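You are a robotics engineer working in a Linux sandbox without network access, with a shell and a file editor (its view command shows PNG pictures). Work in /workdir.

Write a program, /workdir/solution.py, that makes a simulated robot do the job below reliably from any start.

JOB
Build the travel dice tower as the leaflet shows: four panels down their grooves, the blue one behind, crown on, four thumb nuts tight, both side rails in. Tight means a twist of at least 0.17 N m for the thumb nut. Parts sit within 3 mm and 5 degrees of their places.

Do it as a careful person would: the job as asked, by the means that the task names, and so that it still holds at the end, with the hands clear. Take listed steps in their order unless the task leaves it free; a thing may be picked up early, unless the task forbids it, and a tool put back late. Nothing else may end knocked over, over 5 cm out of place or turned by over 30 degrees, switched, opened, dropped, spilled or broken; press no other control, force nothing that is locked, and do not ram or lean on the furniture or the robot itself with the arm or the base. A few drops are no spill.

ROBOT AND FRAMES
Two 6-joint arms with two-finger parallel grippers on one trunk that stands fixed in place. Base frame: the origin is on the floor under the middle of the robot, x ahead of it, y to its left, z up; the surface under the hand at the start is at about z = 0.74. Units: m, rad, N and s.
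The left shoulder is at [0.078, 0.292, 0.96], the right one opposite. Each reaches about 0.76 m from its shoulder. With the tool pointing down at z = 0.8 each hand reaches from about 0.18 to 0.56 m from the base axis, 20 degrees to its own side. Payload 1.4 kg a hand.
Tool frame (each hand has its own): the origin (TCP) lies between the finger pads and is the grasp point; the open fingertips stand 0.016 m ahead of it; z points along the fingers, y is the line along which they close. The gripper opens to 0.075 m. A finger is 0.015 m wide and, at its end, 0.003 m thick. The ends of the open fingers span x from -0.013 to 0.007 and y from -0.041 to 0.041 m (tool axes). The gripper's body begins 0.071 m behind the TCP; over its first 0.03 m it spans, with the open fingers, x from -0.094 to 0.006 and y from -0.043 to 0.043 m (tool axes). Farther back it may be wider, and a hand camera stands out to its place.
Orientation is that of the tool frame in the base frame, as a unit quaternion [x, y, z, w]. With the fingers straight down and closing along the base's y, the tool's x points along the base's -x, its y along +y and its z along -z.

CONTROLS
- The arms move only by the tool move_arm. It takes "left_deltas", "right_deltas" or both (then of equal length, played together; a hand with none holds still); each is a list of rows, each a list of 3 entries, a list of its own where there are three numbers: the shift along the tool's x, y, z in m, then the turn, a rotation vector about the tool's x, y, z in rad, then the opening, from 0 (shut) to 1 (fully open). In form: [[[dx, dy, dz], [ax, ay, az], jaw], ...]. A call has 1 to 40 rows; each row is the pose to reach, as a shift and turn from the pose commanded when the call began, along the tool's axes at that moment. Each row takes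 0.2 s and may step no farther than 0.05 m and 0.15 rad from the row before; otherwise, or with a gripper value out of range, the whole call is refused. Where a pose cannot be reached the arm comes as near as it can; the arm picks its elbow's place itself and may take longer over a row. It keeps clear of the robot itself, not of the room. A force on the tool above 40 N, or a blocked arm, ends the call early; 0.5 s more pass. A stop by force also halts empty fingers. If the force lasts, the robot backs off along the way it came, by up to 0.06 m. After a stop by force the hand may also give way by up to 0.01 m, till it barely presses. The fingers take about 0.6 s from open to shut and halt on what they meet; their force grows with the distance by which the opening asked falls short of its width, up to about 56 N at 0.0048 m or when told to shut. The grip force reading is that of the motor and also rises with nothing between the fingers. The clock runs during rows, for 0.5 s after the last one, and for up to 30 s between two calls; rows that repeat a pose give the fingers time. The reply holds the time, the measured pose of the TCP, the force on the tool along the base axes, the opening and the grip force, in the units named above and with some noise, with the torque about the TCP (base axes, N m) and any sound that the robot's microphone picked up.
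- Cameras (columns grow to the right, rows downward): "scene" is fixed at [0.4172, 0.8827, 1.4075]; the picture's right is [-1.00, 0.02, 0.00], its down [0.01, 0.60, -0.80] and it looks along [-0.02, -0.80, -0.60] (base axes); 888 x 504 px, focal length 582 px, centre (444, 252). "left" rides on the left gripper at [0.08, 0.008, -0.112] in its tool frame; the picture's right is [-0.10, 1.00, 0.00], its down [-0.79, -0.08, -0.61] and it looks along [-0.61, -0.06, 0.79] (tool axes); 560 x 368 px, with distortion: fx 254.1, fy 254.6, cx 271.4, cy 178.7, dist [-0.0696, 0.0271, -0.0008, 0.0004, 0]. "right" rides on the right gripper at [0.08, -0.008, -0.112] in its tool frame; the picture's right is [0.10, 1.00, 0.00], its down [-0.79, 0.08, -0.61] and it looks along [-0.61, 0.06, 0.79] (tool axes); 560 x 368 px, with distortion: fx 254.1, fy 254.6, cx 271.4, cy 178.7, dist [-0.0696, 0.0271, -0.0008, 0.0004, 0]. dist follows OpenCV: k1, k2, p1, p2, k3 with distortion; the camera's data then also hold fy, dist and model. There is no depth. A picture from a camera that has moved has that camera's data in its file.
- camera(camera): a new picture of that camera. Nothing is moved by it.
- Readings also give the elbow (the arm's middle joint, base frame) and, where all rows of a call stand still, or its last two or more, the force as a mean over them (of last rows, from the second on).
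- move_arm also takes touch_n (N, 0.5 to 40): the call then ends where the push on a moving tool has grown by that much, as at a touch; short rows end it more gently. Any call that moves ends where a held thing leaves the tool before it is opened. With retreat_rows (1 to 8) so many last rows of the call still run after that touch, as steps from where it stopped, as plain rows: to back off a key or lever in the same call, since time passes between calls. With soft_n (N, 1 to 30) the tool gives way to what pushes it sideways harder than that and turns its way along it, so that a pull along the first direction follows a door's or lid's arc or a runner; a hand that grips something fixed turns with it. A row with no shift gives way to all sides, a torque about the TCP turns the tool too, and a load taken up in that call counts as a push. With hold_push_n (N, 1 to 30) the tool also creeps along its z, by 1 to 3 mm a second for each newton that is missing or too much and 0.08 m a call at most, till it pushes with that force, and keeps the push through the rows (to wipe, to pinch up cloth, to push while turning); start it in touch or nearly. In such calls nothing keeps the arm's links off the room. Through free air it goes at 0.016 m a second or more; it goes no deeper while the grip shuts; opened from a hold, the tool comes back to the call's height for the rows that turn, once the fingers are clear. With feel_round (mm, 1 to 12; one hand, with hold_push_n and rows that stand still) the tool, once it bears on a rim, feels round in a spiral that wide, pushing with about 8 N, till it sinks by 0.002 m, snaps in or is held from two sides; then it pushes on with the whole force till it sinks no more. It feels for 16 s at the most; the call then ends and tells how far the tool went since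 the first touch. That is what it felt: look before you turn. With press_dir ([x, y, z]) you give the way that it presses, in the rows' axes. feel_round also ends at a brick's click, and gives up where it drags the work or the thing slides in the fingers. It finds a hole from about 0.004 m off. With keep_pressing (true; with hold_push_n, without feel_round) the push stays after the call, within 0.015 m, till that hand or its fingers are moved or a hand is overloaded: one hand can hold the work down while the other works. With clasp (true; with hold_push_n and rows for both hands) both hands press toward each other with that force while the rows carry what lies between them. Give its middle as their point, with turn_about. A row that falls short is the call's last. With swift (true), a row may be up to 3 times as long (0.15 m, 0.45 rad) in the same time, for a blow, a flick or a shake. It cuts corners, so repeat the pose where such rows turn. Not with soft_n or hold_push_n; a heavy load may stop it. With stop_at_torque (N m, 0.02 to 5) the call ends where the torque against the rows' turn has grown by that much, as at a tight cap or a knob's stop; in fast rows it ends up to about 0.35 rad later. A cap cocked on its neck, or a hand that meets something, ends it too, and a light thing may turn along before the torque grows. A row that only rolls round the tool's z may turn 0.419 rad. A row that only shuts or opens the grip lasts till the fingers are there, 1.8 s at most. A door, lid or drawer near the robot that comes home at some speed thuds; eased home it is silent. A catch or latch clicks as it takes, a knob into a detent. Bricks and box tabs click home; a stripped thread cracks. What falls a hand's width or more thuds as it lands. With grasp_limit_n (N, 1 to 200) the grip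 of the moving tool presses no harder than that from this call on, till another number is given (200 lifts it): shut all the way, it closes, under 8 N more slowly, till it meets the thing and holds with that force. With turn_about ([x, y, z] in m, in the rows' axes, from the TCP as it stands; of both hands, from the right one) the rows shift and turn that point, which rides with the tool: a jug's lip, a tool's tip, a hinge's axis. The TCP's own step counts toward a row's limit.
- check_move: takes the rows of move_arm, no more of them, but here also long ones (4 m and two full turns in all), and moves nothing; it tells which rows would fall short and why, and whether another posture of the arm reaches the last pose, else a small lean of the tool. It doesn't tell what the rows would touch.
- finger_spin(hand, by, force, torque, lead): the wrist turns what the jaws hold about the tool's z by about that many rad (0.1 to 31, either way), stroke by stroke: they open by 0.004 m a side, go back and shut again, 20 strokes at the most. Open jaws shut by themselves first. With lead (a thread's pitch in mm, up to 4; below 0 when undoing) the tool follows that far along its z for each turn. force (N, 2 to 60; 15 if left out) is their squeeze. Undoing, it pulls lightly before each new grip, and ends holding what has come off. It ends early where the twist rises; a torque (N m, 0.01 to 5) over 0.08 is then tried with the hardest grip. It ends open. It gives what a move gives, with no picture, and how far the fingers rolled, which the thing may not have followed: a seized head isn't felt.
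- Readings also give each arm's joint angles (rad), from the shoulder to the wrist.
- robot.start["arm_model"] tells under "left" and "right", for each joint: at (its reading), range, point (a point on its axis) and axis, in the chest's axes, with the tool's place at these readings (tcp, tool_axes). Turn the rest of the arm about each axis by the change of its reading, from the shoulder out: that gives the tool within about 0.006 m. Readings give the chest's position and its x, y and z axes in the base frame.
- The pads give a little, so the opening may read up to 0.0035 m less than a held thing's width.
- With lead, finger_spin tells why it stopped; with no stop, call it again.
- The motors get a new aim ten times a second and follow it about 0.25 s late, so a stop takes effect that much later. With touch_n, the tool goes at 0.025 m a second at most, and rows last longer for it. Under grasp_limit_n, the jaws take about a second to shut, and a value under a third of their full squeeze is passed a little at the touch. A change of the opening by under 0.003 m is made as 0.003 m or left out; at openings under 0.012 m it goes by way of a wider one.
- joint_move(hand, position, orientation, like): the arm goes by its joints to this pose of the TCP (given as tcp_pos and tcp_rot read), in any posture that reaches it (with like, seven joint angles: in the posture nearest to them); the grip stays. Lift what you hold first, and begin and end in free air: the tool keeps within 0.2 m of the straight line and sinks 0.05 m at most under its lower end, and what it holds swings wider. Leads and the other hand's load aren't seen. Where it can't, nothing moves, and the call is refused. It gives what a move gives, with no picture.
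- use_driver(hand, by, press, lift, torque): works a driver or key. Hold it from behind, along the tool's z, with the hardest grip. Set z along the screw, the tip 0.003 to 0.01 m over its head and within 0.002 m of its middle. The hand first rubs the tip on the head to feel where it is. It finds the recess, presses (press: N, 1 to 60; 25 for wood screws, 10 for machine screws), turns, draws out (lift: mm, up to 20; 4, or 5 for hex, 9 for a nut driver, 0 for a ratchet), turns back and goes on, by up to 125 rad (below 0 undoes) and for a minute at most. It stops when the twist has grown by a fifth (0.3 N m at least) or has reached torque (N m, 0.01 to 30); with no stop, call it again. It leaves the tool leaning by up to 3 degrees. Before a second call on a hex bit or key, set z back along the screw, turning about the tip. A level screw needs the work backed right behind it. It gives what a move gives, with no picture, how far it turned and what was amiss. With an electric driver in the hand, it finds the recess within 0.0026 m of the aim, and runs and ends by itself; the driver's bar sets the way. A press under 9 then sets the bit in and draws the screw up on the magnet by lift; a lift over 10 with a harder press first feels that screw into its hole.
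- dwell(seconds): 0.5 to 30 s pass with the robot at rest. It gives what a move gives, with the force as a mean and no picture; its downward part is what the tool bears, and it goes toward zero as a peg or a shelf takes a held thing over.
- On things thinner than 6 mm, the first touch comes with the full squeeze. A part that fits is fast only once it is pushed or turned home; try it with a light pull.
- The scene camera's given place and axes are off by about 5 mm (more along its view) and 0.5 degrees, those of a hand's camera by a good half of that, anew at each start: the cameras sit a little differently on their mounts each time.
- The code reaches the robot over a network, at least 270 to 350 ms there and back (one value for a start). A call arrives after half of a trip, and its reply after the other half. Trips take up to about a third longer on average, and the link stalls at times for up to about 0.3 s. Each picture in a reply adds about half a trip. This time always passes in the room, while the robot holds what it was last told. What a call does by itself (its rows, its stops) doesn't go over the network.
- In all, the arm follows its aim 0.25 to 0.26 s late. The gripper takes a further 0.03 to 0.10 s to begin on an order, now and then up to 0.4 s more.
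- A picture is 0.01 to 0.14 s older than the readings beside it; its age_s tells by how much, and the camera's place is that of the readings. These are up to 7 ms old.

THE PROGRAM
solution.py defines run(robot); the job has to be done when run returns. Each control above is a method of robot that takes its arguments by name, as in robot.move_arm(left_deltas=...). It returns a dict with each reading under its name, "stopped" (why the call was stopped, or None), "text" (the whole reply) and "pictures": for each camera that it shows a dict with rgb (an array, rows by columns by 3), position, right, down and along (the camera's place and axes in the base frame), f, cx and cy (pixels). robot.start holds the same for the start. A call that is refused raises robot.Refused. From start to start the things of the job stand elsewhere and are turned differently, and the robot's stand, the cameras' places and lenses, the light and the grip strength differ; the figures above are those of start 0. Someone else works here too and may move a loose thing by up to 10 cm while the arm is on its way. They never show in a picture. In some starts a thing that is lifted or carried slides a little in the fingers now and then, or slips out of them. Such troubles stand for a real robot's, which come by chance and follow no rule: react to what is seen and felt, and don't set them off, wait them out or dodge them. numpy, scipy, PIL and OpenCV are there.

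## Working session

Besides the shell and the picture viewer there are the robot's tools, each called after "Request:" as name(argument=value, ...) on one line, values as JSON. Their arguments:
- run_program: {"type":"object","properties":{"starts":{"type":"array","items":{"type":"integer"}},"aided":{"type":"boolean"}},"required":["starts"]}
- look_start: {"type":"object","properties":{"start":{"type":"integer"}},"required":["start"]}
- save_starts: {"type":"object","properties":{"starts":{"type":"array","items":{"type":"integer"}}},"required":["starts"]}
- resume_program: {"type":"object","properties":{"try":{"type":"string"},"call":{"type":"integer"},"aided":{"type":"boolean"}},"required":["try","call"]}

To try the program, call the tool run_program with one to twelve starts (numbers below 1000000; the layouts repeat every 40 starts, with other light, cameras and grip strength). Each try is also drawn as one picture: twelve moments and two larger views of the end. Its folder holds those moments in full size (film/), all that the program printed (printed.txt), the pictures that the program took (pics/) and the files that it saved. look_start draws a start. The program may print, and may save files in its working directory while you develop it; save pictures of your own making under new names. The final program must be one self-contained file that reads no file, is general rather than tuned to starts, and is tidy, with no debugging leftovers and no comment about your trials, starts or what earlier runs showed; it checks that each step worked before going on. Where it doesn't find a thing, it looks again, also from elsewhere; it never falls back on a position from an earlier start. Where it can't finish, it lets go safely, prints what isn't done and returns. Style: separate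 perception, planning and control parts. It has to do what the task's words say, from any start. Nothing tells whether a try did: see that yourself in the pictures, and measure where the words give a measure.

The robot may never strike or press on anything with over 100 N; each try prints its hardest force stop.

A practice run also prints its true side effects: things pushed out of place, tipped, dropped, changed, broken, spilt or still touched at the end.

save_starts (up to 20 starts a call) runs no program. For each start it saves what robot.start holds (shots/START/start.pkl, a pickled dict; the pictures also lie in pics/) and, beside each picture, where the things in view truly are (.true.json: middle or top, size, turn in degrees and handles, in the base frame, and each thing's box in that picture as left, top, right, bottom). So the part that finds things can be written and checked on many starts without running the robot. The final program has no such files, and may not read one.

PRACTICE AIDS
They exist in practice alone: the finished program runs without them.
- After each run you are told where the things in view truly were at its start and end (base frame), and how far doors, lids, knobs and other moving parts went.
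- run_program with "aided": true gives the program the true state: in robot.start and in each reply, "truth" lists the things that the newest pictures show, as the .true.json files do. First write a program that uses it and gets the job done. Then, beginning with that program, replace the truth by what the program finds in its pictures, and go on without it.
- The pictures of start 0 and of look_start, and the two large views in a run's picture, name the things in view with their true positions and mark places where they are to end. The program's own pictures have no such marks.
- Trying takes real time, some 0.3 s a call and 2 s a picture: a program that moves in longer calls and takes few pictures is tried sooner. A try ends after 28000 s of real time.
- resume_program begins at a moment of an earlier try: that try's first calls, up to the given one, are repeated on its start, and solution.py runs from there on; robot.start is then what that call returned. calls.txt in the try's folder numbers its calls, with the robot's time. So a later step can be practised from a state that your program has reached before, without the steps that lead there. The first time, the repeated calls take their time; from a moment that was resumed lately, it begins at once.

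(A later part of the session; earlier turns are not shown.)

```bash
cd /workdir; cat src/60_planning.py src/70_control.py
```

```text
# ======================================================================
# Planning
# ======================================================================

ROBOT_BODY = [box((-300, 175), (-420, 420), (815, 872)), box((-300, 80), (-130, 130), (0, 1700)),
              box((0, 120), (240, 360), (870, 1010)), box((0, 120), (-240, -360), (870, 1010))]
SPARE_REACH, ARM_TO_ARM = 10 * MM, 35 * MM


def surroundings(world):
    """The table, the robot's body, and the room behind and beside the kit that the hands stay out of."""
    boxes = ROBOT_BODY + [box((-1000, 2000), (-2000, 2000), (0, TABLE / MM)), box((-1000, 2000), (-650, -2000), (0, 2000))]
    if 'tray' in world.known():
        tray = pose(None, world.pose('tray')[:3, 3])
        boxes += [box((0, 300), (-250, 300), (0, 330), tray @ shift(0.15) @ turn('y', 0.35)),
                  box((-1000, 1000), (-380, -2000), (0, 1000), tray)]
    if 'stand' in world.known():
        boxes.append(box((110, 400), (130, 450), (0, 150), pose(None, world.pose('stand')[:3, 3])))
    if not {'frame', 'stand', 'tray'} <= set(world.known()):
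        boxes.append(box((200, 700), (-600, 600), (0, 925)))
    return Solid(boxes)


def load_balls(shape, T, spacing=9 * MM):
    """Small balls along the edges of a shape that has the pose T."""
    _, keep = np.unique(np.rint(shape.points / spacing), axis=0, return_index=True)
    return np.column_stack([apply(T, shape.points[keep]), np.full(len(keep), 1 * MM)])


class Room:
    """What one hand and its load have to keep clear of.

    `partner` holds joint readings that the other arm will pass; False leaves that arm out.
    """

    FAR = 0.06

    def __init__(self, world, hand, but=(), opening=None, partner=()):
        self.world, self.hand, self.fixed = world, hand, surroundings(world)
        self.things = [(inv(world.pose(name)), world.things[name].shape) for name in world.known()
                       if world.root(name) != hand and name not in but]
        self.balls = hand_balls(world.opening[hand] if opening is None else opening)
        for name in world.known():
            if world.root(name) == hand and name not in but:
                self.balls = np.vstack([self.balls, load_balls(world.things[name].shape, world.relative(name, hand))])
        self.partner, other = None, OTHER[hand]
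        if partner is not False:
            P, radii = arm_balls(world.chain(other, np.array([world.q[other], *partner])), hand_balls(world.opening[other]))
            self.partner = P.reshape(-1, 3), np.tile(radii, len(P))

    def ball_gaps(self, P, radii):
        gap = np.minimum(self.fixed.distance(P) - radii, self.FAR)
        radii = np.broadcast_to(radii, gap.shape)
        for into, shape in self.things:
            local = apply(into, P)
            near = np.linalg.norm(np.maximum(np.abs(local - shape.middle) - shape.extent, 0), axis=-1) - radii < gap
            if near.any():
                gap[near] = np.minimum(gap[near], shape.distance(local[near]) - radii[near])
        return gap

    def gaps(self, q):
        """The least free space round the arm, for a stack of joint readings."""
        P, radii = arm_balls(self.world.chain(self.hand, q), self.balls)
        gap = self.ball_gaps(P, radii).min(1)
        if self.partner is not None:
            Q, others = self.partner
            square = (P * P).sum(2)[..., None] + (Q * Q).sum(1) - 2 * P @ Q.T
            gap = np.minimum(gap, (np.sqrt(np.maximum(square, 0)) - radii[:, None] - others).min((1, 2)) - ARM_TO_ARM)
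        return gap


def joint_line(a, b, step=0.04):
    return np.linspace(a, b, int(np.abs((b - a) * [1.3, 1.3, 1, 0.8, 0.8, 0.5]).max() / step) + 2)


def find_path(room, start, goal, rng, margin=20 * MM):
    """Joint readings along a free way from start to goal, or None. It may be tight only near its ends."""
    ends = np.array([start, goal])
    end_gaps, end_slack = room.gaps(ends), min(slack_of(ends).min(), SPARE_REACH / 2)

    def free(q):
        away = np.linalg.norm(q[:, None] - ends, axis=2)
        need = np.minimum(margin, (np.minimum(end_gaps, margin) - 1.5 * MM + 0.04 * away).min(1))
        return (room.gaps(q) >= need) & (slack_of(q) >= end_slack - 1e-4)

    nodes, checked = ends, {}
    for count in (0, 30, 100, 300, 600):
        if count:
            along = rng.choice([0, 1, 0.5], count) * 0.8 + 0.2 * rng.random(count)
            q = start + along[:, None] * (goal - start)
            q += rng.standard_normal((count, 6)) * rng.choice([0.12, 0.3, 0.6], (count, 1))
            q[:, 1] -= 0.3 * rng.random(count)
            nodes = np.vstack([nodes, q[free(q)]])
        cost = np.linalg.norm(nodes[:, None] - nodes, axis=2)
        cost = cost + 0.15 * cost ** 2 + 0.1
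        for _ in range(60):
            way = shortest_way(cost, [edge for edge, ok in checked.items() if not ok])
            if way is None:
                break
            for edge in zip(way, way[1:]):
                if edge not in checked:
                    checked[edge] = checked[edge[::-1]] = free(joint_line(*nodes[list(edge)])).all()
                if not checked[edge]:
                    break
            else:
                return nodes[way]
    return None


def shortest_way(cost, blocked):
    """The cheapest way from node 0 to node 1."""
    cost = cost.copy()
    for edge in blocked:
        cost[edge] = 0
    before = dijkstra(cost, indices=0, return_predecessors=True)[1]
    way = [1]
    while way[-1] > 0:
        way.append(int(before[way[-1]]))
    return way[::-1] if way[-1] == 0 else None


def view_candidates(world, hand, room, middle, distances, count=1500):
    """Free joint readings at which a hand's camera faces a point; the present ones among them."""
    rng, found = world.rng, [world.q[hand][None]]
    toward = middle - shoulder(hand)[:3, 3]
    for attempt in range(6):
        yaw = math.atan2(toward[1], toward[0]) + rng.uniform(-1.7, 1.7, count)
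        T = hand_down(yaw, rng.uniform(-0.6, 1.3, count)) @ turn('x', rng.uniform(-0.7, 0.7, count))
        ray = np.column_stack([rng.uniform(-0.35, 0.35, count), rng.uniform(-0.45, -0.2, count), np.ones(count)])
        aimed = apply(world.camera_in_tool(hand), ray * rng.uniform(*distances, (count, 1)) * (1 + 0.06 * attempt))
        T[:, :3, 3] = middle - (T[:, :3, :3] @ aimed[..., None])[..., 0]
        q, slack = world.joints_for(hand, T)
        q = np.vstack([found.pop(), q[slack > SPARE_REACH][:250]])
        found.append(q[room.gaps(q) > 22 * MM] if len(q) else q)
        if len(found[0]) >= 70:
            break
    return found[0][:110]


def choose_view(world, hand, groups, distances, unlike=(), partner=(), steep=1.0):
    """Joint readings from which a hand's camera sees each group of points well, the best first.

    `unlike` holds earlier places of a camera, which the new one should differ from.
    """
    view, middle = world.latest[hand], np.mean([P.mean(0) for P in groups], 0)
    q = view_candidates(world, hand, Room(world, hand, opening=OPENING, partner=partner), middle, distances)
    screens, scores = world.screens(hand), []
    for camera, joints in zip(world.chain(hand, q)[6] @ world.camera_in_tool(hand), q):
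        eye, motion = camera[:3, 3], np.linalg.norm(joints - world.q[hand])
        score = -0.08 * motion - 0.15 * (motion > 0)
        for P in groups:
            seen = view.shows(apply(inv(camera), P))
            seen[seen] = ~screens.hides(eye, P[seen])
            score += 1.5 * math.log(seen.mean() + 0.01) / len(groups)
        distance = np.linalg.norm(eye - middle)
        way = (eye - middle) / distance
        score += steep * math.log(max(way[2], 0.05)) - 0.8 * math.log(max(distance, distances[0]))
        for earlier in unlike:
            score -= ramp(way @ (earlier - middle) / np.linalg.norm(earlier - middle), 0.75, 1.0)
        scores.append(score)
    return q[np.argsort(scores)[::-1][:4]]


def marks_of(world, name, near=None, reach=0.07, count=50):
    """Some points on a thing's edges, in the room; with `near`, those round that point."""
    P = apply(world.pose(name), world.things[name].shape.points)
    if near is not None:
        away = np.linalg.norm(P - near, axis=1)
        P = P[away <= max(reach, np.sort(away)[min(count, len(P) - 1)])]
    return P[world.rng.permutation(len(P))[:count]]


# ---------------------------------------------------------------------- grips

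def kind_of(name):
    return 'panel' if name in PANELS else name.split()[0]


WIDTH = {'panel': 5 * MM, 'crown': 28 * MM, 'nut': 23 * MM, 'rail': 10 * MM, 'frame': 20 * MM}
RELEASE = 9 * MM
MARGIN = {'panel': 22 * MM, 'crown': 20 * MM, 'nut': 18 * MM, 'rail': 20 * MM, 'frame': 22 * MM}


def over_tips(pitch):
    """How far the TCP lies above the fingertips' lowest corner."""
    return (16 * np.cos(pitch) + np.maximum(10 * np.sin(pitch), -5 * np.sin(pitch))) * MM


def grips_for(name):
    """Tool poses in a part's own axes, and what each costs against the plainest one."""
    kind, halves, quarters = kind_of(name), [0, math.pi], np.arange(4) * math.pi / 2
    if kind == 'panel':
        x, yaw, pitch = lattice(span(-28, 28, 9) * MM, halves, np.arange(-0.9, 1.25, 0.1)).T
        G = shift(x, 0, PANEL_HEIGHT[name] * MM - 21 * MM + over_tips(pitch)) @ hand_down(yaw, pitch)
    elif kind == 'crown':
        bar, x, yaw, pitch = lattice(quarters, [0.0], halves, np.arange(-0.3, 0.65, 0.1)).T
        G = turn('z', bar) @ shift(x, POST * MM, 2 * MM + over_tips(pitch)) @ hand_down(yaw, pitch)
    elif kind == 'rail':
        x, yaw, pitch = lattice(span(-30, 30, 7) * MM, halves, np.arange(-0.7, 0.85, 0.1)).T
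        G = shift(x, 0, 11 * MM + over_tips(pitch)) @ hand_down(yaw, pitch)
    else:
        stud, yaw, pitch = lattice(range(4), quarters, np.arange(-0.75, 1.25, 0.15)).T
        u, v = np.array(STUDS)[stud.astype(int)].T * MM
        G = shift(u, v, (POST_TOP - 22) * MM) @ hand_down(yaw, pitch)
        x = 4 * np.abs(u + 0.0095) + 0.02 * (np.abs(np.cos(yaw)) < 0.5)
    return G, 0.008 * np.abs(pitch) + 0.15 * np.abs(x)


class Entry:
    """A way for a part into its seat. Its poses are told by the corner of its foot that leads.

    That corner lies `reach` mm from the middle toward `side`, `across` mm toward `out` and `height` mm
    over the mouth. The other corner is raised by `tilt` and swung toward `out` by `yaw`.
    """

    def __init__(self, name, seat, side=1, out=1):
        self.name, self.seat, self.side, self.out = name, seat, side, out
        self.half, mouth = {'panel': (PANEL_HALF, POST_TOP), 'rail': (RAIL_HALF, BASE_TOP)}.get(kind_of(name), (0, STUD_TOP))
        self.depth = mouth - seat[2, 3] / MM

    def pose(self, reach, across, height, tilt=0.0, yaw=0.0, roll=0.0):
        """The part's pose in the frame."""
        return (self.seat @ shift(self.side * reach * MM, self.out * across * MM, (self.depth + height) * MM)
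                @ turn('z', -self.side * self.out * yaw) @ turn('y', self.side * tilt) @ turn('x', -self.out * roll)
                @ shift(-self.side * self.half * MM))

    def values(self, T):
        """What `pose` takes to give this pose."""
        T = inv(self.seat) @ T
        x, y, z = apply(T, (self.side * self.half * MM, 0, 0)) / MM
        return np.array([self.side * x, self.out * y, z - self.depth, -self.side * math.asin(T[2, 0]),
                         -self.side * self.out * yaw_of(T), -self.out * math.atan2(T[2, 1], T[2, 2])])

    def hover(self):
        """Where the part is measured before it goes in."""
        return self.pose(*{'panel': BESIDE_GROOVE, 'rail': OVER_SLOT}.get(kind_of(self.name), OVER_STUD))

    def passes(self):
        """The poses that take most reach."""
        return [self.seat, self.hover()] + [self.pose(*OVER_GROOVE), self.pose(44, 0, 0, 0.1)] * (self.name in PANELS)


BESIDE_GROOVE, OVER_GROOVE = (30, 22, 9, 0.1, 0.16), (31, -2, 9, 0.1, 0.16)
OVER_SLOT, OVER_STUD = (46, 0, 32, 0.06), (0, 0, 12)


def ways_in(name, seat):
    if name == 'crown':
        return [Entry(name, seat @ turn('z', k * math.pi / 2)) for k in range(4)]
    return [Entry(name, seat @ turn('z', (out < 0) * math.pi), side, out)
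            for side in (-1, 1) for out in ((1,) if name in PANEL_RAMP else (1, -1))]


def built_before(world, name):
    """The tower, in the frame's axes, as it stands when a part's turn comes."""
    seats = {**PANEL_SEAT, 'crown': CROWN_SEAT, **dict(zip(NUTS, NUT_SEATS))}
    boxes = list(world.things['frame'].shape.boxes)
    for earlier in itertools.takewhile(lambda n: n != name, seats):
        boxes += world.things[earlier].shape.placed(seats[earlier])
    return Solid(boxes)


def finger_room(world, name, tools):
    """The free space round the fingers as they let go of a part, for tool poses in the frame."""
    balls = hand_balls(WIDTH[kind_of(name)] + RELEASE)
    balls = balls[balls[:, 2] < 0] if name == 'crown' else balls
    return (built_before(world, name).distance(apply(tools, balls[:, :3])) - balls[:, 3]).min(1)


def rate_pickups(world, hand, name, G):
    """For each grip, how well a part can be taken where it lies (m of reach and room to spare)."""
    T = world.pose(name) @ G
    q, slack = world.joints_for(hand, T)
    slack = np.minimum(slack, world.joints_for(hand, shift(0, 0, 0.045) @ T)[1])
    kind, near = kind_of(name), slack > 0
    if near.any():
        room = Room(world, hand, [name], WIDTH[kind] + MARGIN[kind], partner=False)
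        P, radii = arm_balls(world.chain(hand, q[near]), room.balls)
        gaps = room.ball_gaps(P, radii)
        tips = np.r_[np.zeros(9, bool), room.balls[:, 2] > -0.02]
        slack[near] = np.minimum(slack[near], np.minimum(8 * gaps[:, tips].min(1) + 0.03, 3 * gaps[:, ~tips].min(1) - 0.01))
    return slack


def rate_plans(world, hand, name, seat, frames, held=None):
    """For each pose of the frame: the best rating of a part's move, and its grip and way in."""
    G, cost = grips_for(name) if held is None else (held[None], np.zeros(1))
    rating = np.minimum(rate_pickups(world, hand, name, G) if held is None else np.ones(1), 0.04)
    best, plans = np.full(len(frames), -1.0), [None] * len(frames)
    for way in ways_in(name, seat):
        room = finger_room(world, name, way.seat @ G)
        usable = np.flatnonzero((rating > 0) & (room > 0) | (held is not None))
        if len(usable):
            slack = world.joints_for(hand, frames[:, None, None] @ np.array(way.passes())[:, None] @ G[usable])[1].min(1)
            total = np.minimum(slack, np.minimum(rating, 8 * room)[usable])
            pick = (total - 0.5 * cost[usable]).argmax(1)
            for k, g in enumerate(pick):
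                if total[k, g] - 0.5 * cost[usable[g]] > best[k]:
                    best[k], plans[k] = total[k, g] - 0.5 * cost[usable[g]], (G[usable[g]], way)
    return best, plans


def nut_grip(yaw, pitch):
    return shift(0, 0, 3.5 * MM + over_tips(pitch)) @ hand_down(yaw, pitch)


def rate_turning(world, hand, nuts, pitches=(0.0, 0.2, 0.4, 0.6)):
    """For poses of a nut: the reach left over in a quarter turn, for each pitch and each middle yaw."""
    yaws = np.arange(24) * math.pi / 12
    pitch, yaw = lattice(pitches, yaws).T
    slack = world.joints_for(hand, shift(*(nuts[:, :3, 3] + (0, 0, 0.008)).T)[:, None] @ nut_grip(yaw, pitch))[1]
    slack = slack.reshape(len(nuts), len(pitches), len(yaws))
    return np.min([np.roll(slack, k, 2) for k in range(-3, 4)], 0)


# ---------------------------------------------------------------------- the frame's place

FRAME_RIM = np.vstack([lattice(span(-120, 120, 13), [-68, 68], [8]), lattice([-120, 120], span(-68, 68, 8), [8])]) * MM


def frame_room(world, frames):
    """The free space round the frame's base at these poses."""
    boxes = [b for name in ('stand', 'tray') for b in world.things[name].shape.placed(world.pose(name))]
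    return Solid(boxes).distance(apply(frames, FRAME_RIM)).min(-1)


def rate_frames(world, frames):
    """The reach left over in the hardest step of the job, for these poses of the frame."""
    ratings = [rate_plans(world, 'left', name, PANEL_SEAT[name], frames)[0] for name in PANELS]
    ratings.append(rate_plans(world, 'right', 'crown', CROWN_SEAT, frames)[0])
    ratings += [rate_plans(world, 'right', name, seat, frames)[0] for name, seat in zip(RAILS, RAIL_SEATS)]
    for seat in NUT_SEATS:
        left, right = (rate_turning(world, hand, frames @ seat).max((1, 2)) for hand in SIDE)
        ratings.append(np.minimum(np.maximum(left - 0.005, right), 0.025 + 0.1 * np.clip(right, 0, 0.03)))
    return np.min(ratings, 0) + 0.1 * np.mean(ratings, 0)


def choose_frame_place(world):
    """A place between stand and tray, near the table's edge, from which all steps are in reach."""
    middle = (world.pose('stand')[1, 3] + world.pose('tray')[1, 3]) / 2
    back, y, yaw = lattice([0, 0.03], middle + np.arange(-0.04, 0.07, 0.012), np.radians(np.arange(-120, -59, 10))).T
    frames = flat(0 * y, y, TABLE, yaw)
    frames[:, 0, 3] = max(world.table_edge + 4 * MM, 0.225) + back - apply(frames, FRAME_RIM)[..., 0].min(1)
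    room = frame_room(world, frames)
    frames = frames[room >= min(15 * MM, np.sort(room)[-5])]
    return frames[rate_frames(world, frames).argmax()]


def frame_way(world, goal):
    """Poses that take the frame to the goal: to a spot with room, round, and on."""
    start = world.pose('frame')
    a, b = (np.array([T[0, 3], T[1, 3], yaw_of(T)]) for T in (start, goal))
    b[2] = a[2] + wrap(b[2] - a[2])
    middle = (world.pose('stand')[1, 3] + world.pose('tray')[1, 3]) / 2
    spots = lattice(world.table_edge + np.arange(0.11, 0.3, 0.02), middle + np.arange(-0.03, 0.05, 0.006))
    spots = spots[spots[:, 0] > 0.3]
    best = -np.inf, None
    for stations in [[a, b]] + [[a, (*spot, a[2] + lead * (b[2] - a[2])), (*spot, b[2] - 0.15 * (b[2] - a[2])), b]
                                for spot in spots for lead in (0, 0.3)]:
        legs = [np.linspace(p, r, int(np.linalg.norm((r - p) * (1, 1, 0.12)) / 0.01) + 2)[1:]
                for p, r in zip(np.array(stations), np.array(stations)[1:])]
        x, y, yaw = np.vstack(legs).T
        frames = flat(x, y, TABLE, yaw)
        room = np.minimum(frame_room(world, frames), apply(frames, FRAME_RIM)[..., 0].min(1) - max(world.table_edge - 0.02, 0.2))
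        score = -np.sum(ramp(-room, -0.025, 0.01) ** 3) - 0.02 * len(frames) - 1.0 * x.max()
        best = max(best, (score, frames), key=lambda entry: entry[0])
    return best[1]


def choose_frame_grip(world, way):
    """The hand and the grip on a post that take the frame farthest along its way, and how far."""
    G, cost = grips_for('frame')
    balls = hand_balls(WIDTH['frame'] + MARGIN['frame'])
    clear = (world.things['frame'].shape.distance(apply(G, balls[:, :3])) - balls[:, 3]).min(1) > 4 * MM
    G, cost, options = G[clear], cost[clear], []
    poses = np.concatenate([world.pose('frame')[None], way])
    for hand in SIDE:
        room = Room(world, hand, ['frame'], WIDTH['frame'], partner=False)
        q, slack = world.joints_for(hand, shift(0, 0, 0.02) @ poses[:, None] @ G)
        for g in np.flatnonzero((slack[0] > SPARE_REACH) & (rate_pickups(world, hand, 'frame', G) > 5 * MM)):
            fine = (slack[:, g] > SPARE_REACH) & (room.gaps(q[:, g]) > 0.015)
            count = int(np.argmin(np.r_[fine, False])) - 1
            options += [(count / (1 + 30 * cost[g]), hand, G[g], count)] * (count > 0)
    return max(options, key=lambda option: option[0], default=(0, None, None, 0))[1:]


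# ======================================================================
# Control
# ======================================================================

class Trouble(Exception):
    """A step went wrong in a way that another try may mend."""


HOME = {hand: shift(0.28, 0.4 * SIDE[hand], 1.0) @ hand_down(0, 0.1) for hand in SIDE}


class Arms:
    """Moves the arms to true poses. The joints are soft, so each aim is set off by what the arm lagged before."""

    def __init__(self, robot, world):
        self.robot, self.world, self.read = robot, world, {}
        self._note(robot.start)
        self.aim = dict(self.read)
        self.lag = {hand: np.eye(4) for hand in SIDE}
        self.jaw = {hand: OPENING for hand in SIDE}

    def _note(self, reply, moved=None, detour=0.0):
        self.reply = reply
        for hand in SIDE:
            self.read[hand] = pose(Rotation.from_quat(reply[hand + '_tcp_rot']).as_matrix(), reply[hand + '_tcp_pos'])
            self.world.note_joints(hand, solve_joints(hand, self.read[hand])[0], detour * (hand == moved))
            self.world.opening[hand] = reply[hand + '_grip_width']

    def picture(self, hand):
        return self.robot.camera(camera=hand)['pictures'][hand]

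    def target(self, hand):
        """The true pose that the tool was last sent to."""
        return self.world.chain(hand, solve_joints(hand, self.aim[hand] @ inv(self.lag[hand]))[0])[6]

    def sync(self, hand):
        """Takes the place where the tool has come to rest as the one that it was sent to."""
        self.lag[hand] = inv(self.read[hand]) @ self.aim[hand]

    def _send(self, hand, aims, jaws, detour=0.0, **options):
        for first in range(0, len(aims), 40):
            part = list(zip(aims, jaws))[first:first + 40]
            steps = [untwist(inv(self.aim[hand]) @ aim) for aim, _ in part]
            rows = [[d[:3].tolist(), d[3:].tolist(), float(np.clip(jaw / OPENING, 0, 1))] for d, (_, jaw) in zip(steps, part)]
            try:
                reply = self.robot.move_arm(**{hand + '_deltas': rows}, **options)
            except self.robot.Refused as refusal:
                raise Trouble(f'the {hand} arm refused a move: {refusal}')
            self._note(reply, hand, detour)
            self.aim[hand], self.jaw[hand] = part[-1]
            if reply['stopped'] or 'out of reach' in reply['text']:
                self.aim[hand], self.lag[hand] = self.read[hand], np.eye(4)
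                raise Trouble(f'the {hand} arm stopped: {reply["stopped"] or "out of reach"}')

    def _play(self, hand, q, jaws=None, **options):
        jaws = np.broadcast_to(self.jaw[hand] if jaws is None else jaws, len(q))
        aims, widths = [self.aim[hand]], []
        for aim, jaw in zip(links(hand, q)[6] @ self.lag[hand], jaws):
            rows = through([aims[-1], aim], 0.048, 0.145)
            aims, widths = aims + rows, widths + [jaw] * len(rows)
        self._send(hand, aims[1:], widths, np.linalg.norm(q - self.world.q[hand], axis=1).max(), **options)

    def follow(self, hand, poses, jaws=None, **options):
        """Takes the tool through true poses, one in each fifth of a second."""
        q, slack = self.world.joints_for(hand, np.array(poses))
        if slack.min() < -3 * MM:
            raise Trouble(f'the {hand} arm does not reach that far')
        self._play(hand, q, jaws, **options)

    def slide(self, hand, *poses, step=12 * MM, jaw=None):
        """Takes the tool along straight ways."""
        self.follow(hand, through([self.target(hand), *poses], step, min(0.12, 10 * step)), jaw)

    def settle(self, hand, T, lever=0.0, within=0.8 * MM, rise=7 * MM):
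        """Comes down on a pose, again and again until the readings agree with it."""
        for attempt in range(4):
            self.sync(hand)
            self.follow(hand, through([self.target(hand), shift(0, 0, rise) @ T], 10 * MM, 0.1)
                        + [shift(0, 0, rise * k) @ T for k in (1, 0.7, 0.4, 0.15, 0, 0)])
            distance, angle = apart(self.world.pose(hand), T)
            if distance + 0.5 * lever * angle < within * (1 + 0.3 * attempt):
                break
        if distance > 6 * MM:
            raise Trouble(f'the {hand} hand does not get to its place')
        self.sync(hand)

    def travel(self, hand, q, but=(), jaw=None):
        """Goes to these joint readings by a free way; False if there is none."""
        room = Room(self.world, hand, but, max(self.world.opening[hand], jaw or 0))
        nodes = None if room.gaps(q[None])[0] < 0 else find_path(room, self.world.q[hand], q, self.world.rng)
        if nodes is None:
            return False
        rows = []
        for a, b in zip(nodes, nodes[1:]):
            line = joint_line(a, b, 0.02)
            tools = links(hand, line)[6]
            pace = np.clip(room.gaps(line)[1:] / 0.04, 0.3, 1)[:, None] * (0.036, 0.13)
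            time = np.r_[0, np.cumsum((np.array([apart(A, B) for A, B in zip(tools, tools[1:])]) / pace).max(1))]
            ticks = np.linspace(0, time[-1], math.ceil(time[-1]) + 1)[1:]
            rows += list(np.column_stack([np.interp(ticks, time, joint) for joint in line.T])) + [b]
        self.lag[hand] = np.eye(4)
        self._play(hand, np.array(rows + [q]), jaw)
        distance, angle = apart(self.aim[hand], self.read[hand])
        if distance > 0.02 or angle > 0.1:
            self.aim[hand] = self.read[hand]
            raise Trouble(f'the {hand} arm fell short')
        self.aim[hand] = between(self.aim[hand], self.read[hand], 3)[0]
        self.sync(hand)
        return True

    def go(self, hand, q, but=(), jaw=None):
        """As travel; the other hand makes way if it must."""
        if not self.travel(hand, q, but, jaw):
            self.park(OTHER[hand])
            if not self.travel(hand, q, but, jaw):
                raise Trouble(f'the {hand} arm has no free way')

    def park(self, hand):
        q = solve_joints(hand, HOME[hand])[0]
        if np.abs(q - self.world.q[hand]).max() > 0.1 and not self.travel(hand, q):
            raise Trouble(f'the {hand} arm has no free way home')

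    def grip(self, hand, width, **options):
        self._send(hand, [self.aim[hand]] * 2, [width] * 2, **options)
        return self.world.opening[hand]
```

```bash
cd /workdir; cat src/50_world.py; cat dev/harness.py build.py
```

```text
def sd6(sideways, up, tilt, yaw):
    """Standard deviations of a pose: two in mm, two in degrees."""
    return np.array([sideways * MM, sideways * MM, up * MM] + [math.radians(a) for a in (tilt, tilt, yaw)])


def sd_in_pads(slide, pitch):
    """The same for a thing between the pads: it slides (mm) and turns (degrees) along them."""
    return np.r_[slide * MM, 0.4 * MM, slide * MM, np.radians([0.6, pitch, 0.6])]


class Thing:
    """A part of the scene. T is its pose in its parent: another thing, a hand or (None) the room."""

    def __init__(self, shape, block, period, opaque):
        self.shape, self.block, self.period, self.opaque = shape, block, period, opaque
        self.merit = 0.35 if not opaque else 0.5 if period else 0.4
        self.parent, self.T = None, None


class World:
    """A Kalman filter over the poses of all things and over what the arms' readings get wrong."""

    PLAY = np.array([2.5, 2.0, 2.0, 2.5, 3.0, 4.0]) * 1e-3
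    ARM_DOUBT = {'base': sd6(5, 5, 0.8, 0.2), 'zero': np.full(6, 0.03), 'play': PLAY, 'sag': np.array([1e-3, 4e-3]),
                 'tool': sd6(0.7, 0.7, 0.15, 0.15), 'mount': np.r_[2 * MM, 2 * MM, 4 * MM, np.full(3, 0.005)]}
    MODEL_DOUBT = np.diag(sd6(0.15, 0.15, 0.06, 0.06) ** 2)

    def __init__(self, start):
        self.rng = np.random.default_rng(0)
        self.x, self.P, self.blocks, self.things = np.zeros(0), np.zeros((0, 0)), {}, {}
        self.q, self.mount, self.opening, self.latest, self.table_edge = {}, {}, {}, {}, None
        for hand in SIDE:
            for name, sd in self.ARM_DOUBT.items():
                self.blocks[hand, name] = self._grow(sd)
            self.x[self.blocks[hand, 'sag']] = 0.5e-3, 10e-3
            self.q[hand] = np.delete(start['arm_model'][hand]['at'], 2)
            self.mount[hand] = inv(links(hand, self.q[hand])[6]) @ View(hand, start['pictures'][hand]).read_pose
            self.opening[hand] = start[hand + '_grip_width']
        self.fingers = finger_shape()
        kinds = [('frame', frame_shape(), 360), ('stand', stand_shape(), 360), ('tray', tray_shape(), 180),
                 ('crown', crown_shape(), 90)]
        kinds += [(name, panel_shape(name), 360 if name in PANEL_RAMP else 180) for name in PANELS]
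        kinds += [(name, nut_shape(), 0) for name in NUTS] + [(name, rail_shape(), 180) for name in RAILS]
        for name, shape, period in kinds:
            self.things[name] = Thing(shape, self._grow(np.ones(6)), math.radians(period), name != 'clear')

    def _grow(self, sd):
        n = len(self.x)
        self.x = np.r_[self.x, np.zeros(len(sd))]
        self.P = np.pad(self.P, (0, len(sd)))
        self.P[n:, n:] = np.diag(sd ** 2)
        return slice(n, len(self.x))

    # -- the arms

    def _value(self, hand, name):
        return self.x[self.blocks[hand, name]]

    def _joint_errors(self, hand, q):
        return (self._value(hand, 'zero') + self._value(hand, 'play')
                + gravity_torques(hand, q) * np.repeat(self._value(hand, 'sag'), 3))

    def chain(self, hand, q):
        """The true poses of the links and the tool at these joint readings."""
        chain = links(hand, q + self._joint_errors(hand, q), shoulder(hand) @ twist(self._value(hand, 'base')))
        return chain[:6] + [chain[6] @ twist(self._value(hand, 'tool'))]

    def joints_for(self, hand, T):
        """The joint readings at which the tool truly has these poses, and the reach left over."""
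        base = shoulder(hand) @ twist(self._value(hand, 'base'))
        q, slack = solve_joints(hand, shoulder(hand) @ inv(base) @ T @ inv(twist(self._value(hand, 'tool'))))
        q = q - self._joint_errors(hand, q - self._value(hand, 'zero'))
        return q, np.minimum(slack, slack_of(q))

    def _arm(self, hand):
        """The true tool pose, and its derivative by the state."""
        chain, torque = self.chain(hand, self.q[hand]), gravity_torques(hand, self.q[hand])
        sag = np.column_stack([torque * (np.arange(6) < 3), torque * (np.arange(6) >= 3)])
        axes = np.array(joint_axes(hand, chain))
        screws = np.hstack([np.cross([T[:3, 3] for T in chain[:6]], axes), axes]).T
        J = np.zeros((6, len(self.x)))
        for name, block in [('base', adjoint(shoulder(hand))), ('zero', screws), ('play', screws),
                            ('sag', screws @ sag), ('tool', adjoint(chain[6]))]:
            J[:, self.blocks[hand, name]] = block
        return chain[6], J

    def camera_in_tool(self, hand):
        return self.mount[hand] @ twist(self._value(hand, 'mount'))

    def note_joints(self, hand, q, detour=0.0):
        """New readings. The play in the joints is forgotten as the arm moves."""
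        way = max(np.linalg.norm(q - self.q[hand]), detour)
        keep = math.exp(-way / 0.6 - 0.1 * min(way / 0.02, 1))
        block = self.blocks[hand, 'play']
        self.x[block] *= keep
        self.P[block] *= keep
        self.P[:, block] *= keep
        self.P[block, block] += np.diag(self.PLAY ** 2) * (1 - keep ** 2)
        self.q[hand] = q

    # -- the things

    def locate(self, name):
        """The pose of a thing or tool in the room, and its derivative (a twist of the room) by the state."""
        if name is None:
            return np.eye(4), np.zeros((6, len(self.x)))
        if name in SIDE:
            return self._arm(name)
        thing = self.things[name]
        T, J = self.locate(thing.parent)
        T = T @ thing.T
        J[:, thing.block] = adjoint(T)
        return T, J

    def pose(self, name):
        return self.locate(name)[0]

    def relative(self, name, to):
        return inv(self.pose(to)) @ self.pose(name)

    def known(self):
        return [name for name, thing in self.things.items() if thing.T is not None]

    def root(self, name):
        """The hand that carries a thing, else None."""
        while name in self.things:
            name = self.things[name].parent
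        return name

    def put(self, name, parent, T, sd):
        """Starts a thing anew at a pose in its parent."""
        thing = self.things[name]
        thing.parent, thing.T = parent, T
        self.P[thing.block], self.P[:, thing.block] = 0, 0
        self.loosen(name, sd)

    def spread(self, name, sd):
        """The covariance for deviations about a thing's middle; for a held thing, about the tool."""
        thing = self.things[name]
        about = adjoint(inv(thing.T) if thing.parent in SIDE else pose(None, thing.shape.middle))
        return about @ np.diag(sd ** 2) @ about.T

    def loosen(self, name, sd):
        block = self.things[name].block
        self.P[block, block] += self.spread(name, sd)

    def hand_over(self, name, parent, sd):
        """Gives a thing a new parent, where it is."""
        self.put(name, parent, self.relative(name, parent), sd)

    def forget(self, name):
        self.things[name].parent = self.things[name].T = None

    def doubt(self, name, to, point):
        """The standard deviation (m) of where a point of one thing lies in another."""
        (T, J), (_, J_to) = self.locate(name), self.locate(to)
        J = (adjoint(inv(T @ pose(None, point))) @ (J - J_to))[:3]
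        return math.sqrt(np.linalg.eigvalsh(J @ self.P @ J.T)[-1])

    # -- pictures

    def view(self, hand, picture):
        view = View(hand, picture)
        self.note_joints(hand, solve_joints(hand, view.read_pose @ inv(self.mount[hand]))[0])
        view.mask_gripper(inv(self.camera_in_tool(hand)), self.opening[hand])
        self.latest[hand] = view
        return view

    def camera(self, hand):
        T, J = self.locate(hand)
        T = T @ self.camera_in_tool(hand)
        J[:, self.blocks[hand, 'mount']] = adjoint(T)
        return T, J

    def expect(self, hand, name):
        """A thing's pose in a hand's camera, its derivative by the state and its covariance."""
        (camera, J_camera), (T, J) = self.camera(hand), self.locate(name)
        J = adjoint(inv(T)) @ (J - J_camera)
        return inv(camera) @ T, J, J @ self.P @ J.T + self.MODEL_DOUBT

    def screens(self, hand, but=(), frame=None):
        """All that can hide things from a hand's camera, as one solid."""
        other, into = OTHER[hand], np.eye(4) if frame is None else inv(frame)
        boxes = gripper_boxes(self.opening[other], into @ self.pose(other))
        for name in self.known():
            if name not in but and self.things[name].opaque:
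                boxes += self.things[name].shape.placed(into @ self.pose(name))
        return Solid(boxes)

    def fitter(self, view, name, shape=None):
        others = self.screens(view.hand, [name], self.camera(view.hand)[0])
        return Fit(view, shape or self.things[name].shape, others, self.rng)

    def sight(self, view, name, extra=None, tries=2):
        """Looks for a thing near where it is expected; `extra` widens the search."""
        C, _, cov = self.expect(view.hand, name)
        return self.fitter(view, name).best(C, cov if extra is None else cov + self.spread(name, extra), tries)

    def _innovation(self, hand, name, sighting):
        C, J, _ = self.expect(hand, name)
        H = sighting.information
        scale = np.linalg.inv(np.eye(6) + H @ self.MODEL_DOUBT)
        pull = scale @ (H @ untwist(inv(C) @ sighting.C) + sighting.gradient)
        return J, scale @ H, pull

    def surprise(self, hand, name, sighting):
        """How far a sighting lies from what was expected (chi square)."""
        J, H, pull = self._innovation(hand, name, sighting)
        gain = np.linalg.solve(np.eye(6) + H @ J @ self.P @ J.T, pull)
        return float(gain @ np.linalg.lstsq(H, pull, rcond=1e-9)[0])

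    def accept(self, hand, name, sighting):
        J, H, pull = self._innovation(hand, name, sighting)
        PJ = self.P @ J.T
        K = PJ @ np.linalg.inv(np.eye(6) + H @ J @ PJ)
        self.x += K @ pull
        self.P -= K @ H @ PJ.T
        self.P = (self.P + self.P.T) / 2
        for name in self.known():
            thing = self.things[name]
            thing.T = thing.T @ twist(self.x[thing.block])
            self.x[thing.block] = 0

    def learn_mount(self, hand, picture):
        """Finds the camera's true place on the hand from the open fingers in its picture."""
        view = View(hand, picture)
        C, block = inv(self.camera_in_tool(hand)), self.blocks[hand, 'mount']
        J = np.zeros((6, len(self.x)))
        J[:, block] = -adjoint(inv(C))
        seen = Fit(view, self.fingers, Solid([]), self.rng).best(C, J @ self.P @ J.T + 4 * self.MODEL_DOUBT, tries=3)
        if seen is None or seen.matched < 0.7:
            return False
        H = 0.5 * seen.information
        PJ = self.P @ J.T
        K = PJ @ np.linalg.inv(np.eye(6) + H @ J @ PJ)
        self.x += K @ (H @ untwist(inv(C) @ seen.C) + 0.5 * seen.gradient)
        self.P -= K @ H @ PJ.T
        return True

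    def recognise(self, view, name, wider=()):
        """Corrects a thing's pose from a view. True: seen. False: missing. None: it can't show."""
        thing = self.things[name]
        if self.fitter(view, name).outline(self.expect(view.hand, name)[0])[4].sum() < 25:
            return None
        for extra in (None, *wider):
            seen = self.sight(view, name, extra)
            if seen is None or seen.merit() < thing.merit + 0.08 * (extra is not None):
                continue
            if self.surprise(view.hand, name, seen) > 40:
                if not wider:
                    continue
                self.loosen(name, wider[0] if extra is None else extra)
            if self.surprise(view.hand, name, seen) < 60:
                self.accept(view.hand, name, seen)
                return True
        return False

    def scan(self, view, name, centre, reach, height, shape=None, keep=4):
        """Sightings of a thing that stands upright at that height, anywhere within reach of a point."""
        fit = self.fitter(view, name, shape)
        shape, period = fit.shape, self.things[name].period
        camera, J_camera = self.camera(view.hand)
        step = np.clip(shape.radius / 8, 5 * MM, 14 * MM)
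        offsets = np.arange(-reach, reach + 1e-9, step)
        spots = lattice(centre[0] + offsets, centre[1] + offsets, [height])
        body = np.vstack([shape.middle, (shape.corners + shape.middle) / 2])
        spots = spots[view.shows(apply(inv(camera), spots[:, None] + body)).mean(1) > 0.3]
        spots = spots[self.screens(view.hand, [name]).distance(spots + shape.middle) > 0.5 * shape.extent.min()]
        if not len(spots):
            return []
        places, scores = [], []
        for yaw in np.linspace(0, period, max(1, int(period * shape.radius / step / 1.3)), endpoint=False):
            typical = inv(camera) @ flat(*spots.mean(0), yaw)
            scores.append(Fit(view, shape, Solid([]), self.rng).scores(
                typical, inv(camera) @ flat(*spots.T, yaw), 2.5 if step < 9 * MM else 4, 70))
            places.append(np.column_stack([spots, np.full(len(spots), yaw)]))
        places, scores, found = np.vstack(places), np.concatenate(scores), []
        for _ in range(keep):
            place = places[scores.argmax()]
            scores[(np.linalg.norm(places[:, :2] - place[:2], axis=1) < max(3 * step, 0.025))
                   & (np.abs(wrap(places[:, 3] - place[3], period or 1)) < 0.35)] = -1
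            T = flat(*place)
            J = (adjoint(inv(T)) @ J_camera) * np.array([0, 0, 1, 1, 1, 0])[:, None]
            cov = J @ self.P @ J.T + np.diag(sd6(0.7 * step / MM, 0.5, 0.2, math.degrees(0.7 * step / shape.radius)) ** 2)
            seen = fit.best(inv(camera) @ T, cov)
            if seen and seen.merit() > 0.3:
                found.append(max(seen, fit.best(seen.C, 0.2 * cov) or seen, key=Sighting.merit))
        return sorted(found, key=Sighting.merit, reverse=True)

    def adopt(self, hand, name, sighting, height):
        """Takes a sighting of a thing that stands upright at that height as its first."""
        T = self.camera(hand)[0] @ sighting.C
        self.put(name, None, flat(T[0, 3], T[1, 3], height, yaw_of(T)), sd6(30, 0.3, 0.1, 10))
        self.accept(hand, name, sighting)

    def find_table_edge(self, view, front, y):
        """Follows the wood from the things' front toward the robot, as far as it shows."""
        camera = self.camera(view.hand)[0]
        screens, edge = self.screens(view.hand), front
        for x in np.arange(front, 0.15, -3 * MM):
            P = lattice([x], y + np.linspace(-0.15, 0.15, 30), [TABLE + MM])
            P = apply(inv(camera), P[~screens.hides(camera[:3, 3], P)])
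            P = P[view.shows(P)]
            if len(P) >= 6 and view.sample(view.colour('wood'), view.project(P)).mean() > 0.5:
                edge = x
            elif edge - x > 0.015:
                break
        self.table_edge = min(edge, self.table_edge or edge)


# ---- dev harness
import pickle as _pk, time as _tm, os as _os, traceback as _tb, copy as _cp
np.set_printoptions(precision=4, suppress=True, linewidth=170)
class _Spy:
    def __init__(s, robot, n=0):
        s._r, s.n, s.start, s.Refused, s.clock, s.log, s.b, s.truth = robot, n, robot.start, robot.Refused, 0, [], None, robot.start.get('truth')
    def __getattr__(s, k):
        f = getattr(s._r, k)
        def g(**kw):
            r = f(**kw); s.n += 1; s.clock = r.get('clock', s.clock); s.truth = r.get('truth') or s.truth
            e = dict(n=s.n, f=k, kw=kw, r={a: b for a, b in r.items() if a not in ('pictures', 'text')}, aim=dict(s.b.arms.aim) if s.b else None)
            if k not in ('camera','move_arm') or r.get('stopped') or 'sound' in r.get('text','') or 'heard' in r.get('text',''): print('#', s.n, k, [l for l in r.get('text','').split('\n') if not l.startswith(('left_','right_','chest','head','clock'))])
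            if k == 'camera' and s.b:
                w = s.b.world
                e['pic'] = {a: b for a, b in r['pictures'][kw['camera']].items() if a != 'rgb'}
                cv2.imwrite('p%04d.png' % s.n, np.ascontiguousarray(r['pictures'][kw['camera']]['rgb'][:, :, ::-1]))
                _pk.dump(dict(e=e, x=w.x, P=w.P, q=w.q, opening=w.opening, mount=w.mount, edge=w.table_edge, things={n: (t.parent, t.T) for n, t in w.things.items()}), open('p%04d.pkl' % s.n, 'wb'))
            s.log.append(e)
            return r
        return g
_SPY = None
_print = print
_LOG = open('log.txt', 'w')
def print(*a, loud=False):
    _print('[%d %.0fs]' % (_SPY.n, _SPY.clock), *a, flush=True, file=_LOG)
    if loud: _print(*a)
_rec = World.recognise
def _rec2(w, view, name, wider=()):
    T0 = w.pose(name); w._seen = []; t = _tm.process_time()
    r = _rec(w, view, name, wider)
    d = apart(T0, w.pose(name))
    if r is not None: print('  see', view.hand[0], name, r, ' '.join(w._seen), 'moved %.1f %.1f' % (d[0] * 1e3, math.degrees(d[1])), '%.1fs' % (_tm.process_time() - t))
    return r
World.recognise = _rec2
_sig = World.sight
def _sig2(w, view, name, *a, **k):
    s = _sig(w, view, name, *a, **k)
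    if hasattr(w, '_seen'): w._seen.append('-' if s is None else '(%.2f n%d c%.1f s%.0f)' % (s.merit(), s.size, s.colour, w.surprise(view.hand, name, s)))
    return s
World.sight = _sig2
_scan = World.scan
def _scan2(w, view, name, *a, **k):
    F = _scan(w, view, name, *a, **k); print('  scan', name, ' '.join('%.2f' % f.merit() for f in F)); return F
World.scan = _scan2
def _save(b, label):
    r, b.arms.robot = b.arms.robot, None; lt = b.world.latest
    b.world.latest = {h: _cp.copy(v) for h, v in lt.items()}
    for v in b.world.latest.values(): v.cache = {}
    _pk.dump((_SPY.n, {k: v for k, v in vars(b).items() if k not in ('world', 'arms')}, {k: v for k, v in vars(b.arms).items() if k != 'world'},
              {k: v for k, v in vars(b.world).items() if k not in ('things', 'fingers', 'latest')}, {h: vars(v) for h, v in b.world.latest.items()},
              {n: (t.parent, t.T) for n, t in b.world.things.items()}), open('ck_%s.pkl' % label.replace(' ', '_'), 'wb'))
    b.arms.robot, b.world.latest = r, lt
def _load(path):
    n, vb, va, vw, lt, th = _pk.load(open(path, 'rb'))
    b = Builder.__new__(Builder); vars(b).update(vb)
    w = b.world = World(_pk.load(open('/workdir/shots/0/start.pkl', 'rb'))); vars(w).update(vw)
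    for h, v in lt.items(): w.latest[h] = View.__new__(View); vars(w.latest[h]).update(v)
    for k, (p, T) in th.items(): w.things[k].parent, w.things[k].T = p, T
    b.arms = Arms.__new__(Arms); vars(b.arms).update(va); b.arms.world = w
    return n, b
def run(robot):
    global _SPY
    _SPY = _Spy(robot)
    if RESUME:
        _SPY.n, b = _load(RESUME[0]); b.arms.robot = _SPY
    else: b = Builder(_SPY)
    _SPY.b = b
    steps = b.steps(); names = [t for t, _ in steps]
    try:
        for title, step in steps[names.index(RESUME[1]) if RESUME else 0:]:
            print('=====', title); _save(b, title)
            if title == STOP_AT: break
            if hasattr(b, 'insist'):
                if not b.insist(title, step): print('NOT DONE', title, loud=True); break
            else: step()
        else: print('ALL DONE', loud=True); _save(b, 'end')
    except Exception as e: print(_tb.format_exc()); _print(title, repr(e))
    finally: _pk.dump(_SPY.log, open('calls.pkl', 'wb'))
#!/usr/bin/env python
# build.py final | build.py [stop=TITLE] [resume=RUNDIR:TITLE] [extra=file]
import sys,glob,pickle
a=dict(x.split('=',1) for x in sys.argv[1:] if '=' in x)
src=''.join(open(f).read() for f in sorted(glob.glob('/workdir/src/*.py')))
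if 'final' not in sys.argv:
    res=None
    if 'resume' in a:
        d,t=a['resume'].split(':'); d=glob.glob('/workdir/runs/'+d)[0]; p=d+'/ck_%s.pkl'%t.replace(' ','_'); res=(p,t); print('resume',d,'call',pickle.load(open(p,'rb'))[0])
    src+='\nRESUME=%r\nSTOP_AT=%r\n'%(res,a.get('stop'))+open('/workdir/dev/harness.py').read()
    if 'extra' in a: src+=open(a['extra']).read()
compile(src,'solution.py','exec'); open('/workdir/solution.py','w').write(src)
```

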